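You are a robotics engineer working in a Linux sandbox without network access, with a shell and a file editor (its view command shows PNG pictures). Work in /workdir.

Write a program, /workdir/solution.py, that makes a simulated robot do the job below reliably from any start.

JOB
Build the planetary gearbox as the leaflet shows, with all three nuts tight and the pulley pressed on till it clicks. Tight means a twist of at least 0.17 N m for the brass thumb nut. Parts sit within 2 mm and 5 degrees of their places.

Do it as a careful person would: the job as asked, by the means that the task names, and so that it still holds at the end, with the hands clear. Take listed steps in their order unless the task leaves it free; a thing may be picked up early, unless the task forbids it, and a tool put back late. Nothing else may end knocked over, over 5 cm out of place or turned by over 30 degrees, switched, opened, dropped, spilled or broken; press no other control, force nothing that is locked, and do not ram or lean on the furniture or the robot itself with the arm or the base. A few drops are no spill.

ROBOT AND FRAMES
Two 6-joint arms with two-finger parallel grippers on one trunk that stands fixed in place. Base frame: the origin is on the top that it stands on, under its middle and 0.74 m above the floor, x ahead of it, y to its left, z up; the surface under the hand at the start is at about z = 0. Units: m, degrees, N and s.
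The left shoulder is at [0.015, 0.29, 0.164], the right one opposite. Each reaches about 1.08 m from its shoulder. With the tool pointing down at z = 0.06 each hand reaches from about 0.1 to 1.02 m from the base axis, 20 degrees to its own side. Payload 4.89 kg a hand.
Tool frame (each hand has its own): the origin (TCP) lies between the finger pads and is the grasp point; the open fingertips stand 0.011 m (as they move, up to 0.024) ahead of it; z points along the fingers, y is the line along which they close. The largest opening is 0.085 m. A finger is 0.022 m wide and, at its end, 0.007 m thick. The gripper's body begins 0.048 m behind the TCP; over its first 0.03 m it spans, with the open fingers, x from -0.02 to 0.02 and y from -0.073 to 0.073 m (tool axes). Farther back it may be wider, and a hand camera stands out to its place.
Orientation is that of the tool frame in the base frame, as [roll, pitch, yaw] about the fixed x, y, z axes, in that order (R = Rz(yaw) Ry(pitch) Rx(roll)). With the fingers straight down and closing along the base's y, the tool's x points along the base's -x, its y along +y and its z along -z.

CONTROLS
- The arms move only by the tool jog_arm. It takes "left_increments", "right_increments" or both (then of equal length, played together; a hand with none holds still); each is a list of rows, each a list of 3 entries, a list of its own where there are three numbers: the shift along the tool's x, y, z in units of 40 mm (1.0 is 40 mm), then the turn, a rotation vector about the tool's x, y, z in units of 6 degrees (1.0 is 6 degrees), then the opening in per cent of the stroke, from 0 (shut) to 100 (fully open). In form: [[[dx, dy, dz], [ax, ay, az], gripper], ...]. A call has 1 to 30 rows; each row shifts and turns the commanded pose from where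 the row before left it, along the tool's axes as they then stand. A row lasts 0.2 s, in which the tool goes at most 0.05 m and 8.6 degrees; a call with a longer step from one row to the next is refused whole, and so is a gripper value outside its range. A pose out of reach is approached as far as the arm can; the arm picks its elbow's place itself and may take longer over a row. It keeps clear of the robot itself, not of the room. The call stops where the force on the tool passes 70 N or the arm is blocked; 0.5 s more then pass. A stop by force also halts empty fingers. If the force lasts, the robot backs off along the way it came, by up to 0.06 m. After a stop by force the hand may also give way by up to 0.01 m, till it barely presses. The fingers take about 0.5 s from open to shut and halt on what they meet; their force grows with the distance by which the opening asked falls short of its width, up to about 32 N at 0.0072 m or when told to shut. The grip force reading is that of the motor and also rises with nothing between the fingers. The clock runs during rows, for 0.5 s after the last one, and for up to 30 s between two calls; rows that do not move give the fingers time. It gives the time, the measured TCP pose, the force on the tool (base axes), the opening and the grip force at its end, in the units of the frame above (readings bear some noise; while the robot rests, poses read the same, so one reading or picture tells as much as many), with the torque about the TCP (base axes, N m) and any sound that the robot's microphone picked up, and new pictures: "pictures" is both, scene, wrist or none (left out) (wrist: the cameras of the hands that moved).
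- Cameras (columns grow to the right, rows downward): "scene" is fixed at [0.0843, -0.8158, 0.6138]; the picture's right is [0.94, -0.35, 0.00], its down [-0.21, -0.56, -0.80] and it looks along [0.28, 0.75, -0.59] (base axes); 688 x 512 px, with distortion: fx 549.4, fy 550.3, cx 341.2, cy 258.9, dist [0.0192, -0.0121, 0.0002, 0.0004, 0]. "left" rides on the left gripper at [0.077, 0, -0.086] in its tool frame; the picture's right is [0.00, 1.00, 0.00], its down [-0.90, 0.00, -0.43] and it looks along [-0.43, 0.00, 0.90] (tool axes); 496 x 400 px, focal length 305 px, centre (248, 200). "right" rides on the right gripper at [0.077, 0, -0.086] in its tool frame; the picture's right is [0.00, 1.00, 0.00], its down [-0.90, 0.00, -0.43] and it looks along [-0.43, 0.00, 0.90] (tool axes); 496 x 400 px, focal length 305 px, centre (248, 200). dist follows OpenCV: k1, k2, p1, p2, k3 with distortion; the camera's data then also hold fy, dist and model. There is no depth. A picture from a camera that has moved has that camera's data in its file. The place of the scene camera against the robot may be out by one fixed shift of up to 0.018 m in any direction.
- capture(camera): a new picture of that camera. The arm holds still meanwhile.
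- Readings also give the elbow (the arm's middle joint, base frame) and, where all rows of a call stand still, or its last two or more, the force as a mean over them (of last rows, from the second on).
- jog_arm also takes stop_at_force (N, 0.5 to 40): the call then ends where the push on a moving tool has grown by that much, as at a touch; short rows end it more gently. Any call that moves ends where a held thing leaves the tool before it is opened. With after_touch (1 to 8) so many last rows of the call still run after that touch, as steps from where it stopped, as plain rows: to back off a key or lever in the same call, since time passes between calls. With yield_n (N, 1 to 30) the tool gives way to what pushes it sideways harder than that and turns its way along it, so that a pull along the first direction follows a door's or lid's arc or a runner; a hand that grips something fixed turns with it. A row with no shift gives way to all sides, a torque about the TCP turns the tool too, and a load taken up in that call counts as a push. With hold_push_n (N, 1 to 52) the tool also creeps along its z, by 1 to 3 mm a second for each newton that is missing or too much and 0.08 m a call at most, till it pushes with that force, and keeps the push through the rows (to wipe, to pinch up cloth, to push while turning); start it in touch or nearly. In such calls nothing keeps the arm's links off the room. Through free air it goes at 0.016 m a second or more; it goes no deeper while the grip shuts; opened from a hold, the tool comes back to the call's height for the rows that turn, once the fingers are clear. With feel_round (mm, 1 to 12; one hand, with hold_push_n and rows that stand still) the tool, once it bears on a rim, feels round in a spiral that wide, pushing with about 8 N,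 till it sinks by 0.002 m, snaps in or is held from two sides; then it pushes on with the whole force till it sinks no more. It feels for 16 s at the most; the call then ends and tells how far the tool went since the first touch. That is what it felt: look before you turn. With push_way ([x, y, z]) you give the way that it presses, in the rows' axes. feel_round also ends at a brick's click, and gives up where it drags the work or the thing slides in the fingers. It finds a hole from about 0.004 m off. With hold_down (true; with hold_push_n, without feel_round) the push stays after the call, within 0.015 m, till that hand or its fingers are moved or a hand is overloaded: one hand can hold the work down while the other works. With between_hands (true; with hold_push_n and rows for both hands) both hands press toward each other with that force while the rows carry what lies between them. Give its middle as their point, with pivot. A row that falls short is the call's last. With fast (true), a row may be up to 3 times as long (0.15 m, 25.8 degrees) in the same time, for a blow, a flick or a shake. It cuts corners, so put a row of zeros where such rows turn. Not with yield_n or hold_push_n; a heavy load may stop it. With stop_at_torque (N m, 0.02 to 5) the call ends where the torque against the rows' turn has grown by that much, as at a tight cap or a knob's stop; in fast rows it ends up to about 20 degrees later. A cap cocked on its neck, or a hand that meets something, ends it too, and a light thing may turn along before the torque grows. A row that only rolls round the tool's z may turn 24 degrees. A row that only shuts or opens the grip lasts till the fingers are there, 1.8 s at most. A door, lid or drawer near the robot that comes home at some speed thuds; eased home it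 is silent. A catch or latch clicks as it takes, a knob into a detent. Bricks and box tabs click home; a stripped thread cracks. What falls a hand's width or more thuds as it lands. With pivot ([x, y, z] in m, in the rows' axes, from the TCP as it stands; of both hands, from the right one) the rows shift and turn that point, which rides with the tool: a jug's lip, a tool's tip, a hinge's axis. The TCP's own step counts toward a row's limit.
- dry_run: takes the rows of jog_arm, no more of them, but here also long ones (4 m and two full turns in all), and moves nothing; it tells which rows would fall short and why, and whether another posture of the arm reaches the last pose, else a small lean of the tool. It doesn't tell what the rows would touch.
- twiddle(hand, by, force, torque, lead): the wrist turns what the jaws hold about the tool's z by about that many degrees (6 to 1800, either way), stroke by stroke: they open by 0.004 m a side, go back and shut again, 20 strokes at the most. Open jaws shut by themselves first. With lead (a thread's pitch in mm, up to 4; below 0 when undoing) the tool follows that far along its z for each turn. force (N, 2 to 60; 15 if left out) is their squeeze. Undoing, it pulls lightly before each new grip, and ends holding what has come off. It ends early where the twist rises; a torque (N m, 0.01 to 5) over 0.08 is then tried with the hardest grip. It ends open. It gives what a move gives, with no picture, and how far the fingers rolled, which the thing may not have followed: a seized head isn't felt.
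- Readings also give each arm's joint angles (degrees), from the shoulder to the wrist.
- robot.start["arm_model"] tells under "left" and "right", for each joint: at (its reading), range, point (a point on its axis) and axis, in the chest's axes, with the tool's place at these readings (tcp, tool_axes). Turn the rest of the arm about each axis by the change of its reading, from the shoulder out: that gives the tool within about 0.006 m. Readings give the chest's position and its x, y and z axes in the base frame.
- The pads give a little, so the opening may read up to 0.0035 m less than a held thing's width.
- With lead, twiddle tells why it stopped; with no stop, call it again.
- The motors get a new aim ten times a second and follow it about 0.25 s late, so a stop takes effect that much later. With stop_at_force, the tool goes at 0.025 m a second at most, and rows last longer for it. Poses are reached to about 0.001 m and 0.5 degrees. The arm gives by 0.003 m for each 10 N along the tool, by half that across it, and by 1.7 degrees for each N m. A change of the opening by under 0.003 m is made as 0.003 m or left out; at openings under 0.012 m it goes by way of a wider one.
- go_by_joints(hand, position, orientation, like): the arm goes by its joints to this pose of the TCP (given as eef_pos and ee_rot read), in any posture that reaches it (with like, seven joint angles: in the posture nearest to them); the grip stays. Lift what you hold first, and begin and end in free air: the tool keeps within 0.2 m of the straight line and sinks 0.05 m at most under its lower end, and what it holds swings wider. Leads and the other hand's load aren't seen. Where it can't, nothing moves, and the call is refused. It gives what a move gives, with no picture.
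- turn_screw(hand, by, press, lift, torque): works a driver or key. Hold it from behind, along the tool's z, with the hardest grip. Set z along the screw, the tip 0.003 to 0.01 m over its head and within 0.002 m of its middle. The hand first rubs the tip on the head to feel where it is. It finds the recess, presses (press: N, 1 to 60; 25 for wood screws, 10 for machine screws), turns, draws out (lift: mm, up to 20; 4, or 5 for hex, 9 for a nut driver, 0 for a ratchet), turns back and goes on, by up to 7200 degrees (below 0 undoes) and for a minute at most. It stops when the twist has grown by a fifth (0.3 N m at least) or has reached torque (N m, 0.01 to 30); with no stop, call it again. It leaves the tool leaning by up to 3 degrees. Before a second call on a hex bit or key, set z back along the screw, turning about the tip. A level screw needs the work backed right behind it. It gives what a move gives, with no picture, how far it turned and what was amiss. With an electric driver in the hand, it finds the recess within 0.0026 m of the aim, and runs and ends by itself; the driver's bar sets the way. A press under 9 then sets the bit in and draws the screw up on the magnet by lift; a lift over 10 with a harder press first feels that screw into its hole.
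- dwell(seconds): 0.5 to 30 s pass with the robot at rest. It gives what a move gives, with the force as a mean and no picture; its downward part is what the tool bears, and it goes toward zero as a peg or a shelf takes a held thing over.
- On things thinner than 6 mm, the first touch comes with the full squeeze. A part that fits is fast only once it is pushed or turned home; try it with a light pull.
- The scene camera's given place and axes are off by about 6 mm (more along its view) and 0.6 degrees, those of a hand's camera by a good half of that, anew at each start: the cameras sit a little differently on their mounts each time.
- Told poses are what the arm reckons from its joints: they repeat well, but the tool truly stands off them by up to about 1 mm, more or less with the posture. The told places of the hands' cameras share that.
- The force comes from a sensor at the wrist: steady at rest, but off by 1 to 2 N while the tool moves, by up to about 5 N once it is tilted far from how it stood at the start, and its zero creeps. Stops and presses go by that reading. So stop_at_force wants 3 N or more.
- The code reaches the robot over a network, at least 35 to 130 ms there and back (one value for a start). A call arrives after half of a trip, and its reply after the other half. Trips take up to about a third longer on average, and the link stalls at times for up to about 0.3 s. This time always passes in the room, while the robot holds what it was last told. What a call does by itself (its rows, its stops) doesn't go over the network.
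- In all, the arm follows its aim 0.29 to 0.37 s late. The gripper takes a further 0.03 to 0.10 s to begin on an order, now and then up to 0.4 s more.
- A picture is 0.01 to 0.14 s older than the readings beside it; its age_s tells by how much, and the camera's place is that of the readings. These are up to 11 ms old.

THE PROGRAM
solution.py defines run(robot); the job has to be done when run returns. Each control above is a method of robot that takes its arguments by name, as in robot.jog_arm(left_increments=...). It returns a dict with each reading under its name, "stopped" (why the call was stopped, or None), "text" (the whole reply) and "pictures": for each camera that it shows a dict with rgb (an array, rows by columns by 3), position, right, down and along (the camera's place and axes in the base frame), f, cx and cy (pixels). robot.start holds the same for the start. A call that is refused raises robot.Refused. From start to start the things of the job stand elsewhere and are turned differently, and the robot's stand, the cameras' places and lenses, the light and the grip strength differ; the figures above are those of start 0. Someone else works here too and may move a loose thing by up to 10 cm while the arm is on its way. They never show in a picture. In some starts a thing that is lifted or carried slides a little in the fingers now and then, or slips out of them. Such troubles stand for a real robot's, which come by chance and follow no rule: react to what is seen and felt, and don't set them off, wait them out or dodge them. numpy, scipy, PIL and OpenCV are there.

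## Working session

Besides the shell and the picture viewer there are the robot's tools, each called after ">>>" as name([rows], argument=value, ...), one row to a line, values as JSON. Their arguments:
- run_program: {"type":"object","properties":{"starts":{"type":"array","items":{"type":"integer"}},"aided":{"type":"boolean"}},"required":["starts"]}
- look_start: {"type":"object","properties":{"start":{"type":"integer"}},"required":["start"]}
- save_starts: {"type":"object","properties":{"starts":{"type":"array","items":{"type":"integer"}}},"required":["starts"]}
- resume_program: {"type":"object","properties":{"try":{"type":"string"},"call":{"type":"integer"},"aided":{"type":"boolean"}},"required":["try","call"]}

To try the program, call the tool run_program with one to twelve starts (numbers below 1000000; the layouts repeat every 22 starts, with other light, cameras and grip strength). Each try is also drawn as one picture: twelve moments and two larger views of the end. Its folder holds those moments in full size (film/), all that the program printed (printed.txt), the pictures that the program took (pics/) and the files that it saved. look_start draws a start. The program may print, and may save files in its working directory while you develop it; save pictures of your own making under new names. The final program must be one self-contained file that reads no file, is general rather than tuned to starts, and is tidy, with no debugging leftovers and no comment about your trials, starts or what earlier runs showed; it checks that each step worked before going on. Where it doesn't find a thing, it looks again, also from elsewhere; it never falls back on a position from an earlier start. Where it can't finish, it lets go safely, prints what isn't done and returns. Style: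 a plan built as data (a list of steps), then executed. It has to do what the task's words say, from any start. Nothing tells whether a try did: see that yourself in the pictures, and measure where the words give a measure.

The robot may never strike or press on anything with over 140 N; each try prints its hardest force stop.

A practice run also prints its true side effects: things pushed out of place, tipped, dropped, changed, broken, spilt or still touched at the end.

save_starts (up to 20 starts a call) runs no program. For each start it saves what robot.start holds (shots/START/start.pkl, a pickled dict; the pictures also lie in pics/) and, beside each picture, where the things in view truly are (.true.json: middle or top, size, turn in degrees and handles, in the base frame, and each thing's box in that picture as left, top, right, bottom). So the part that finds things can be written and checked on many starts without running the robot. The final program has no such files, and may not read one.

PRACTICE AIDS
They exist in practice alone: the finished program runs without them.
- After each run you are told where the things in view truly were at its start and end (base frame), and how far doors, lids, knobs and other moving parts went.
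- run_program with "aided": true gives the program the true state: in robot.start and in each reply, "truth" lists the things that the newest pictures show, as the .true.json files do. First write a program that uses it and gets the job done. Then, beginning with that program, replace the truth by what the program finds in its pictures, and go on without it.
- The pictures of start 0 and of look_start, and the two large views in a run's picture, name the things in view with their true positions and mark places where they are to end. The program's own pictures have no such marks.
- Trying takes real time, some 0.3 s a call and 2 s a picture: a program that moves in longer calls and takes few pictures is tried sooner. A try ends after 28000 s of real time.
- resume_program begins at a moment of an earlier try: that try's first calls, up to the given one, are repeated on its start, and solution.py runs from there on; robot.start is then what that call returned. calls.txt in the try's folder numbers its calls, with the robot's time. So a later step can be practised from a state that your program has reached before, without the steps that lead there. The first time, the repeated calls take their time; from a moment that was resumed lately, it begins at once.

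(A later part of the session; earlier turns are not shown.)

```bash
cd /workdir && ls && wc -l src/* && ls runs/021_start210 runs/021_start210/pics | head -80 && cat runs/021_start210/log.txt | tail -40
```

```text
core.py
dev
mk.sh
montage.py
pics
runs
shots
solution.py
src
start0
v
  282 src/p1_shapes.py
  365 src/p2_vision.py
  191 src/p3_arm.py
  126 src/p4_grips.py
  316 src/p5_table.py
  347 src/p6_build.py
 1627 total
runs/021_start210:
calls.txt
film
film.png
log.txt
pics
printed.txt
solution.py
state0.pkl
state1.pkl
views.pkl

runs/021_start210/pics:
000_left.json
000_left.png
000_right.json
000_right.png
000_scene.json
000_scene.png
005_left.json
005_left.png
006_left.json
006_left.png
008_left.json
008_left.png
009_left.json
009_left.png
012_right.json
012_right.png
014_right.json
014_right.png
015_right.json
015_right.png
017_right.json
017_right.png
018_right.json
018_right.png
020_right.json
020_right.png
021_right.json
021_right.png
023_right.json
023_right.png
026_left.json
026_left.png
028_left.json
028_left.png
029_left.json
029_left.png
031_left.json
031_left.png
032_left.json
032_left.png
034_left.json
034_left.png
035_left.json
035_left.png
037_left.json
037_left.png
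038_left.json
038_left.png
041_right.json
041_right.png
043_right.json
043_right.png
044_right.json
044_right.png
046_right.json
046_right.png
047_right.json
047_right.png
048_right.json
048_right.png
050_right.json
050_right.png
051_right.json
051_right.png
052_right.json
052_right.png
055_left.json
[21 78s 81r] calibration housing (240.90 21.79 0.00 | r0.0 p0.0 y61.7) (75.63 0.80 -87.37 | r-25.5 p-0.6 y89.7) [0.65 0.54 0.59 0.6 ]
[21 78s 95r] found [('planet gear', '(359.22 61.04 0.00 | r0.0 p0.0 y-0.2)', np.float64(0.57)), ('thumb nut', '(431.60 22.40 0.00 | r0.0 p0.0 y-0.1)', np.float64(0.71)), ('pin', '(449.77 275.13 -0.00 | r0.0 p0.0 y0.0)', np.float64(0.38)), ('pin', '(496.39 277.42 0.00 | r0.0 p0.0 y-0.0)', np.float64(0.42))]
[21 78s 104r] found [('shaft rest', '(310.37 219.18 0.00 | r0.0 p0.0 y90.1)', np.float64(0.76)), ('carrier', '(220.75 329.10 0.00 | r0.0 p0.0 y74.4)', np.float64(0.69)), ('planet gear', '(208.38 178.35 0.00 | r0.0 p0.0 y-16.2)', np.float64(0.55)), ('planet gear', '(358.55 61.08 0.00 | r0.0 p0.0 y0.1)', np.float64(0.45)), ('thumb nut', '(431.30 21.92 0.00 | r0.0 p0.0 y0.0)', np.float64(0.68)), ('pin', '(197.66 122.29 0.00 | r0.0 p0.0 y0.1)', np.float64(0.58)), ('pin', '(448.83 274.87 0.00 | r0.0 p0.0 y0.0)', np.float64(0.49)), ('pin', '(494.95 276.52 0.00 | r0.0 p0.0 y0.0)', np.float64(0.49))]
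[21 78s 113r] found [('housing', '(240.74 20.80 0.00 | r0.0 p0.0 y61.9)', np.float64(0.57)), ('shaft rest', '(309.57 218.94 0.00 | r0.0 p0.0 y90.0)', np.float64(0.76)), ('carrier', '(219.61 328.90 0.00 | r0.0 p0.0 y74.2)', np.float64(0.63)), ('planet gear', '(194.06 -92.20 0.00 | r0.0 p0.0 y-1.0)', np.float64(0.49)), ('planet gear', '(207.73 177.96 0.00 | r0.0 p0.0 y-16.6)', np.float64(0.36)), ('planet gear', '(358.14 60.98 0.00 | r0.0 p0.0 y-0.2)', np.float64(0.42)), ('sun gear', '(120.65 -68.66 0.00 | r0.0 p0.0 y-9.2)', np.float64(0.47)), ('thumb nut', '(430.81 22.04 0.00 | r0.0 p0.0 y0.2)', np.float64(0.66)), ('pin', '(196.49 122.30 0.00 | r0.0 p0.0 y0.1)', np.float64(0.44)), ('pin', '(447.21 274.22 0.00 | r0.0 p0.0 y0.0)', np.float64(0.53))]
[21 78s 118r] found [('planet gear', '(194.58 -92.05 0.00 | r0.0 p0.0 y-1.1)', np.float64(0.44)), ('planet gear', '(208.63 178.43 0.00 | r0.0 p0.0 y8.0)', np.float64(0.35)), ('sun gear', '(120.96 -68.19 0.00 | r0.0 p0.0 y-12.2)', np.float64(0.42)), ('pin', '(197.82 122.78 0.00 | r0.0 p0.0 y0.1)', np.float64(0.42))]
[21 78s 120r] found [('thumb nut', '(429.82 22.25 0.00 | r0.0 p0.0 y-0.1)', np.float64(0.71)), ('thumb nut', '(432.67 -324.97 0.00 | r0.0 p0.0 y0.4)', np.float64(0.74))]
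[21 78s 125r] found [('cover', '(335.40 -353.06 0.00 | r0.0 p0.0 y33.4)', np.float64(0.71)), ('ring gear', '(359.58 -175.44 0.00 | r0.0 p0.0 y26.2)', np.float64(0.64)), ('pulley', '(202.33 -161.97 0.00 | r0.0 p0.0 y0.6)', np.float64(0.76)), ('small bearing', '(214.54 -336.10 0.00 | r0.0 p0.0 y1.0)', np.float64(0.79)), ('planet gear', '(356.85 60.57 0.00 | r0.0 p0.0 y0.9)', np.float64(0.51)), ('thumb nut', '(225.61 -223.17 0.00 | r0.0 p0.0 y0.7)', np.float64(0.83)), ('thumb nut', '(429.12 22.12 -0.00 | r0.0 p0.0 y0.3)', np.float64(0.69)), ('thumb nut', '(432.59 -325.16 0.00 | r0.0 p0.0 y-0.2)', np.float64(0.76))]
[21 78s 131r] found [('housing', '(240.45 21.88 -0.00 | r0.0 p0.0 y61.9)', np.float64(0.63)), ('ring gear', '(359.97 -174.89 0.00 | r0.0 p0.0 y26.1)', np.float64(0.61)), ('pulley', '(202.62 -161.26 0.00 | r0.0 p0.0 y-0.1)', np.float64(0.72)), ('planet gear', '(194.01 -90.69 0.00 | r0.0 p0.0 y-0.6)', np.float64(0.45)), ('small bearing', '(214.53 -335.36 0.00 | r0.0 p0.0 y1.3)', np.float64(0.72)), ('sun gear', '(120.49 -67.29 0.00 | r0.0 p0.0 y-7.3)', np.float64(0.51)), ('thumb nut', '(225.64 -222.48 0.00 | r0.0 p0.0 y0.1)', np.float64(0.71)), ('thumb nut', '(433.18 -324.68 0.00 | r0.0 p0.0 y0.3)', np.float64(0.71))]
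[21 78s 137r] found [('pulley', '(202.50 -161.23 -0.00 | r0.0 p0.0 y0.4)', np.float64(0.8)), ('planet gear', '(193.70 -90.73 0.00 | r0.0 p0.0 y-0.5)', np.float64(0.39)), ('thumb nut', '(225.58 -222.28 0.00 | r0.0 p0.0 y0.3)', np.float64(0.71)), ('sun gear', '(120.23 -67.44 0.00 | r0.0 p0.0 y-8.6)', np.float64(0.51)), ('pin', '(195.85 121.76 0.00 | r0.0 p0.0 y0.1)', np.float64(0.56))]
[21 78s 138r] ===== 0 housing
[21 78s 138r] ===== 1 large bearing
[32 134s 165r] found [('pin', '(449.87 276.00 0.00 | r0.0 p0.0 y0.1)', np.float64(0.58)), ('pin', '(496.07 278.06 0.00 | r0.0 p0.0 y0.1)', np.float64(0.56))]
[32 134s 169r] found [('shaft rest', '(310.70 219.77 0.00 | r0.0 p0.0 y89.9)', np.float64(0.82)), ('carrier', '(220.82 329.65 0.00 | r0.0 p0.0 y74.3)', np.float64(0.68)), ('pin', '(450.08 276.21 0.00 | r0.0 p0.0 y-0.0)', np.float64(0.54))]
[32 134s 171r] found [('planet gear', '(358.94 61.49 0.00 | r0.0 p0.0 y0.4)', np.float64(0.58)), ('thumb nut', '(431.43 23.19 0.00 | r0.0 p0.0 y-0.1)', np.float64(0.72)), ('pin', '(449.53 274.77 0.00 | r0.0 p0.0 y-0.0)', np.float64(0.44)), ('pin', '(496.20 277.13 0.00 | r0.0 p0.0 y0.0)', np.float64(0.5))]
[32 134s 173r] found [('shaft rest', '(310.20 219.38 0.00 | r0.0 p0.0 y90.1)', np.float64(0.76)), ('planet gear', '(208.62 178.42 0.00 | r0.0 p0.0 y-16.6)', np.float64(0.52)), ('planet gear', '(358.93 61.44 0.00 | r0.0 p0.0 y0.5)', np.float64(0.45)), ('thumb nut', '(431.47 22.32 0.00 | r0.0 p0.0 y-0.1)', np.float64(0.7)), ('pin', '(197.96 122.27 0.00 | r0.0 p0.0 y0.0)', np.float64(0.45)), ('pin', '(449.03 274.65 0.00 | r0.0 p0.0 y-0.0)', np.float64(0.45))]
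[32 134s 175r] found [('carrier', '(219.86 329.48 0.00 | r0.0 p0.0 y74.3)', np.float64(0.65)), ('planet gear', '(208.02 178.46 0.00 | r0.0 p0.0 y7.4)', np.float64(0.4)), ('pin', '(196.89 123.01 0.00 | r0.0 p0.0 y0.1)', np.float64(0.46))]
[32 134s 176r] found [('thumb nut', '(432.14 -325.62 0.00 | r0.0 p0.0 y0.5)', np.float64(0.76))]
[32 134s 179r] found [('cover', '(334.73 -352.84 0.00 | r0.0 p0.0 y33.0)', np.float64(0.7)), ('small bearing', '(213.97 -336.01 -0.00 | r0.0 p0.0 y0.0)', np.float64(0.75)), ('thumb nut', '(431.89 -324.66 -0.00 | r0.0 p0.0 y-0.0)', np.float64(0.77))]
[32 134s 181r] found [('ring gear', '(360.20 -175.55 0.00 | r0.0 p0.0 y26.2)', np.float64(0.69)), ('planet gear', '(358.12 61.25 0.00 | r0.0 p0.0 y-0.6)', np.float64(0.51)), ('thumb nut', '(432.82 -325.82 0.00 | r0.0 p0.0 y0.1)', np.float64(0.72)), ('thumb nut', '(430.22 22.65 0.00 | r0.0 p0.0 y0.0)', np.float64(0.72))]
[32 134s 183r] found [('ring gear', '(360.34 -174.82 0.00 | r0.0 p0.0 y26.1)', np.float64(0.68)), ('pulley', '(202.90 -161.24 0.00 | r0.0 p0.0 y-1.5)', np.float64(0.73)), ('planet gear', '(358.02 61.93 0.00 | r0.0 p0.0 y0.5)', np.float64(0.51)), ('thumb nut', '(226.13 -222.55 0.00 | r0.0 p0.0 y0.5)', np.float64(0.77)), ('thumb nut', '(430.49 23.32 0.00 | r0.0 p0.0 y-0.2)', np.float64(0.73))]
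[32 134s 186r] found [('small bearing', '(214.73 -334.99 0.00 | r0.0 p0.0 y0.1)', np.float64(0.74)), ('pulley', '(202.57 -160.87 0.00 | r0.0 p0.0 y0.4)', np.float64(0.76)), ('planet gear', '(193.80 -90.40 0.00 | r0.0 p0.0 y-0.5)', np.float64(0.47)), ('thumb nut', '(225.57 -222.08 0.00 | r0.0 p0.0 y0.1)', np.float64(0.71)), ('sun gear', '(120.09 -66.35 0.00 | r0.0 p0.0 y-10.3)', np.float64(0.51))]
[41 170s 205r] found [('thumb nut', '(429.23 22.12 0.00 | r0.0 p0.0 y-0.3)', np.float64(0.72)), ('thumb nut', '(432.01 -324.92 0.00 | r0.0 p0.0 y0.3)', np.float64(0.75))]
[41 170s 206r] found [('cover', '(335.31 -352.64 0.00 | r0.0 p0.0 y33.0)', np.float64(0.71)), ('ring gear', '(359.66 -175.08 0.00 | r0.0 p0.0 y26.1)', np.float64(0.66)), ('pulley', '(202.29 -161.53 0.00 | r0.0 p0.0 y0.7)', np.float64(0.77)), ('small bearing', '(214.47 -335.69 0.00 | r0.0 p0.0 y2.9)', np.float64(0.81)), ('planet gear', '(356.98 61.60 0.00 | r0.0 p0.0 y0.8)', np.float64(0.49)), ('thumb nut', '(225.56 -222.73 0.00 | r0.0 p0.0 y0.6)', np.float64(0.85)), ('thumb nut', '(429.32 22.97 0.00 | r0.0 p0.0 y0.4)', np.float64(0.71)), ('thumb nut', '(432.67 -324.70 0.00 | r0.0 p0.0 y-0.1)', np.float64(0.77))]
[41 170s 208r] found [('ring gear', '(359.46 -174.64 0.00 | r0.0 p0.0 y26.1)', np.float64(0.62)), ('pulley', '(202.24 -161.33 0.00 | r0.0 p0.0 y1.0)', np.float64(0.73)), ('planet gear', '(193.51 -90.88 0.00 | r0.0 p0.0 y-0.5)', np.float64(0.45)), ('small bearing', '(214.62 -335.34 0.00 | r0.0 p0.0 y1.2)', np.float64(0.72)), ('planet gear', '(356.41 61.84 -0.00 | r0.0 p0.0 y1.1)', np.float64(0.5)), ('sun gear', '(120.08 -66.57 -0.00 | r0.0 p0.0 y-10.8)', np.float64(0.49)), ('thumb nut', '(225.34 -222.44 0.00 | r0.0 p0.0 y0.1)', np.float64(0.7)), ('thumb nut', '(432.63 -324.30 0.00 | r0.0 p0.0 y0.1)', np.float64(0.7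))]
[41 170s 210r] found [('pulley', '(202.47 -161.25 0.00 | r0.0 p0.0 y0.5)', np.float64(0.81)), ('planet gear', '(193.80 -90.72 0.00 | r0.0 p0.0 y-0.9)', np.float64(0.4)), ('thumb nut', '(225.57 -222.25 0.00 | r0.0 p0.0 y0.3)', np.float64(0.71)), ('sun gear', '(120.53 -68.25 0.00 | r0.0 p0.0 y-10.4)', np.float64(0.49)), ('pin', '(196.22 121.87 0.00 | r0.0 p0.0 y0.0)', np.float64(0.55))]
[41 170s 210r] found [('thumb nut', '(431.38 22.35 0.00 | r0.0 p0.0 y-0.2)', np.float64(0.71)), ('pin', '(449.62 274.68 0.00 | r0.0 p0.0 y0.0)', np.float64(0.45)), ('pin', '(496.39 276.79 -0.00 | r0.0 p0.0 y0.1)', np.float64(0.48))]
[41 170s 213r] found [('shaft rest', '(310.56 219.23 0.00 | r0.0 p0.0 y90.0)', np.float64(0.77)), ('carrier', '(220.87 328.96 0.00 | r0.0 p0.0 y74.6)', np.float64(0.69)), ('planet gear', '(208.77 178.17 0.00 | r0.0 p0.0 y-16.2)', np.float64(0.56)), ('planet gear', '(359.25 61.00 0.00 | r0.0 p0.0 y0.4)', np.float64(0.47)), ('thumb nut', '(431.86 21.94 0.00 | r0.0 p0.0 y0.1)', np.float64(0.69)), ('pin', '(198.11 122.21 0.00 | r0.0 p0.0 y0.1)', np.float64(0.59)), ('pin', '(496.35 276.96 0.00 | r0.0 p0.0 y-0.0)', np.float64(0.47)), ('pin', '(449.34 275.19 0.00 | r0.0 p0.0 y-0.0)', np.float64(0.45))]
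[41 170s 216r] found [('shaft rest', '(310.24 219.18 0.00 | r0.0 p0.0 y90.2)', np.float64(0.76)), ('carrier', '(220.24 329.35 0.00 | r0.0 p0.0 y74.3)', np.float64(0.63)), ('planet gear', '(194.37 -91.51 0.00 | r0.0 p0.0 y0.7)', np.float64(0.48)), ('planet gear', '(208.36 178.47 0.00 | r0.0 p0.0 y7.4)', np.float64(0.38)), ('planet gear', '(358.59 61.21 0.00 | r0.0 p0.0 y-0.2)', np.float64(0.4)), ('sun gear', '(120.84 -68.40 0.00 | r0.0 p0.0 y-8.6)', np.float64(0.49)), ('thumb nut', '(431.22 21.95 -0.00 | r0.0 p0.0 y0.2)', np.float64(0.66)), ('pin', '(197.19 123.07 0.00 | r0.0 p0.0 y0.1)', np.float64(0.46)), ('pin', '(448.43 274.67 0.00 | r0.0 p0.0 y-0.0)', np.float64(0.54))]
[41 170s 217r] found [('planet gear', '(194.22 -92.05 0.00 | r0.0 p0.0 y-0.1)', np.float64(0.47)), ('planet gear', '(208.11 178.39 0.00 | r0.0 p0.0 y8.4)', np.float64(0.34)), ('sun gear', '(120.45 -68.28 0.00 | r0.0 p0.0 y-12.6)', np.float64(0.42)), ('pin', '(196.95 122.51 0.00 | r0.0 p0.0 y0.1)', np.float64(0.42))]
[52 219s 245r] found [('pin', '(450.26 275.96 0.00 | r0.0 p0.0 y0.1)', np.float64(0.56)), ('pin', '(496.97 277.46 0.00 | r0.0 p0.0 y0.1)', np.float64(0.55))]
[52 219s 246r] found [('shaft rest', '(310.61 219.94 0.00 | r0.0 p0.0 y89.9)', np.float64(0.82)), ('carrier', '(220.83 329.95 0.00 | r0.0 p0.0 y74.5)', np.float64(0.69)), ('pin', '(449.89 276.77 0.00 | r0.0 p0.0 y0.0)', np.float64(0.55))]
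[52 219s 247r] found [('planet gear', '(358.54 61.29 0.00 | r0.0 p0.0 y0.5)', np.float64(0.56)), ('thumb nut', '(430.84 22.65 0.00 | r0.0 p0.0 y0.3)', np.float64(0.71)), ('pin', '(496.06 276.97 0.00 | r0.0 p0.0 y-0.0)', np.float64(0.49)), ('pin', '(449.70 274.20 0.00 | r0.0 p0.0 y0.0)', np.float64(0.46))]
[52 219s 247r] found [('shaft rest', '(309.81 218.98 0.00 | r0.0 p0.0 y90.1)', np.float64(0.76)), ('planet gear', '(208.23 178.03 0.00 | r0.0 p0.0 y-17.0)', np.float64(0.51)), ('planet gear', '(358.70 61.06 0.00 | r0.0 p0.0 y0.9)', np.float64(0.46)), ('thumb nut', '(431.22 22.34 0.00 | r0.0 p0.0 y-0.0)', np.float64(0.7)), ('pin', '(197.49 121.74 0.00 | r0.0 p0.0 y-0.0)', np.float64(0.39)), ('pin', '(448.67 274.05 0.00 | r0.0 p0.0 y0.0)', np.float64(0.49))]
[52 219s 249r] found [('carrier', '(219.69 329.66 0.00 | r0.0 p0.0 y74.2)', np.float64(0.68)), ('planet gear', '(208.09 178.82 0.00 | r0.0 p0.0 y-16.3)', np.float64(0.39)), ('pin', '(197.09 122.95 0.00 | r0.0 p0.0 y0.1)', np.float64(0.45))]
[52 219s 249r] found [('thumb nut', '(432.34 -325.57 0.00 | r0.0 p0.0 y0.7)', np.float64(0.76))]
[52 219s 251r] found [('cover', '(334.93 -352.88 0.00 | r0.0 p0.0 y32.8)', np.float64(0.7)), ('small bearing', '(214.19 -335.84 0.00 | r0.0 p0.0 y0.2)', np.float64(0.73)), ('thumb nut', '(432.46 -324.89 0.00 | r0.0 p0.0 y0.0)', np.float64(0.77))]
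[52 219s 251r] found [('ring gear', '(360.15 -175.90 0.00 | r0.0 p0.0 y26.2)', np.float64(0.7)), ('planet gear', '(357.93 60.78 0.00 | r0.0 p0.0 y0.0)', np.float64(0.54)), ('thumb nut', '(432.67 -325.66 0.00 | r0.0 p0.0 y-0.1)', np.float64(0.72)), ('thumb nut', '(430.38 22.17 0.00 | r0.0 p0.0 y0.3)', np.float64(0.73))]
[52 219s 253r] found [('ring gear', '(360.01 -175.14 0.00 | r0.0 p0.0 y26.2)', np.float64(0.7)), ('pulley', '(202.52 -161.64 0.00 | r0.0 p0.0 y-0.6)', np.float64(0.7)), ('planet gear', '(357.58 61.52 0.00 | r0.0 p0.0 y0.6)', np.float64(0.54)), ('thumb nut', '(225.77 -222.92 0.00 | r0.0 p0.0 y0.6)', np.float64(0.78)), ('thumb nut', '(430.16 22.95 0.00 | r0.0 p0.0 y-0.0)', np.float64(0.74))]
[52 219s 254r] found [('small bearing', '(215.02 -335.43 0.00 | r0.0 p0.0 y0.7)', np.float64(0.72)), ('pulley', '(202.81 -161.03 -0.00 | r0.0 p0.0 y0.2)', np.float64(0.77)), ('planet gear', '(194.09 -90.55 0.00 | r0.0 p0.0 y-0.4)', np.float64(0.47)), ('thumb nut', '(225.77 -222.31 0.00 | r0.0 p0.0 y0.3)', np.float64(0.71)), ('sun gear', '(120.25 -66.47 -0.00 | r0.0 p0.0 y-10.4)', np.float64(0.51))]
[52 219s 255r] PRINT Stopped: no large bearing is to be seen. Not done: large bearing, carrier, pin, pin, pin, ring gear, planet gear, planet gear, planet gear, sun gear, cover, thumb nut, thumb nut, thumb nut, small bearing, pulley, pulley.
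```

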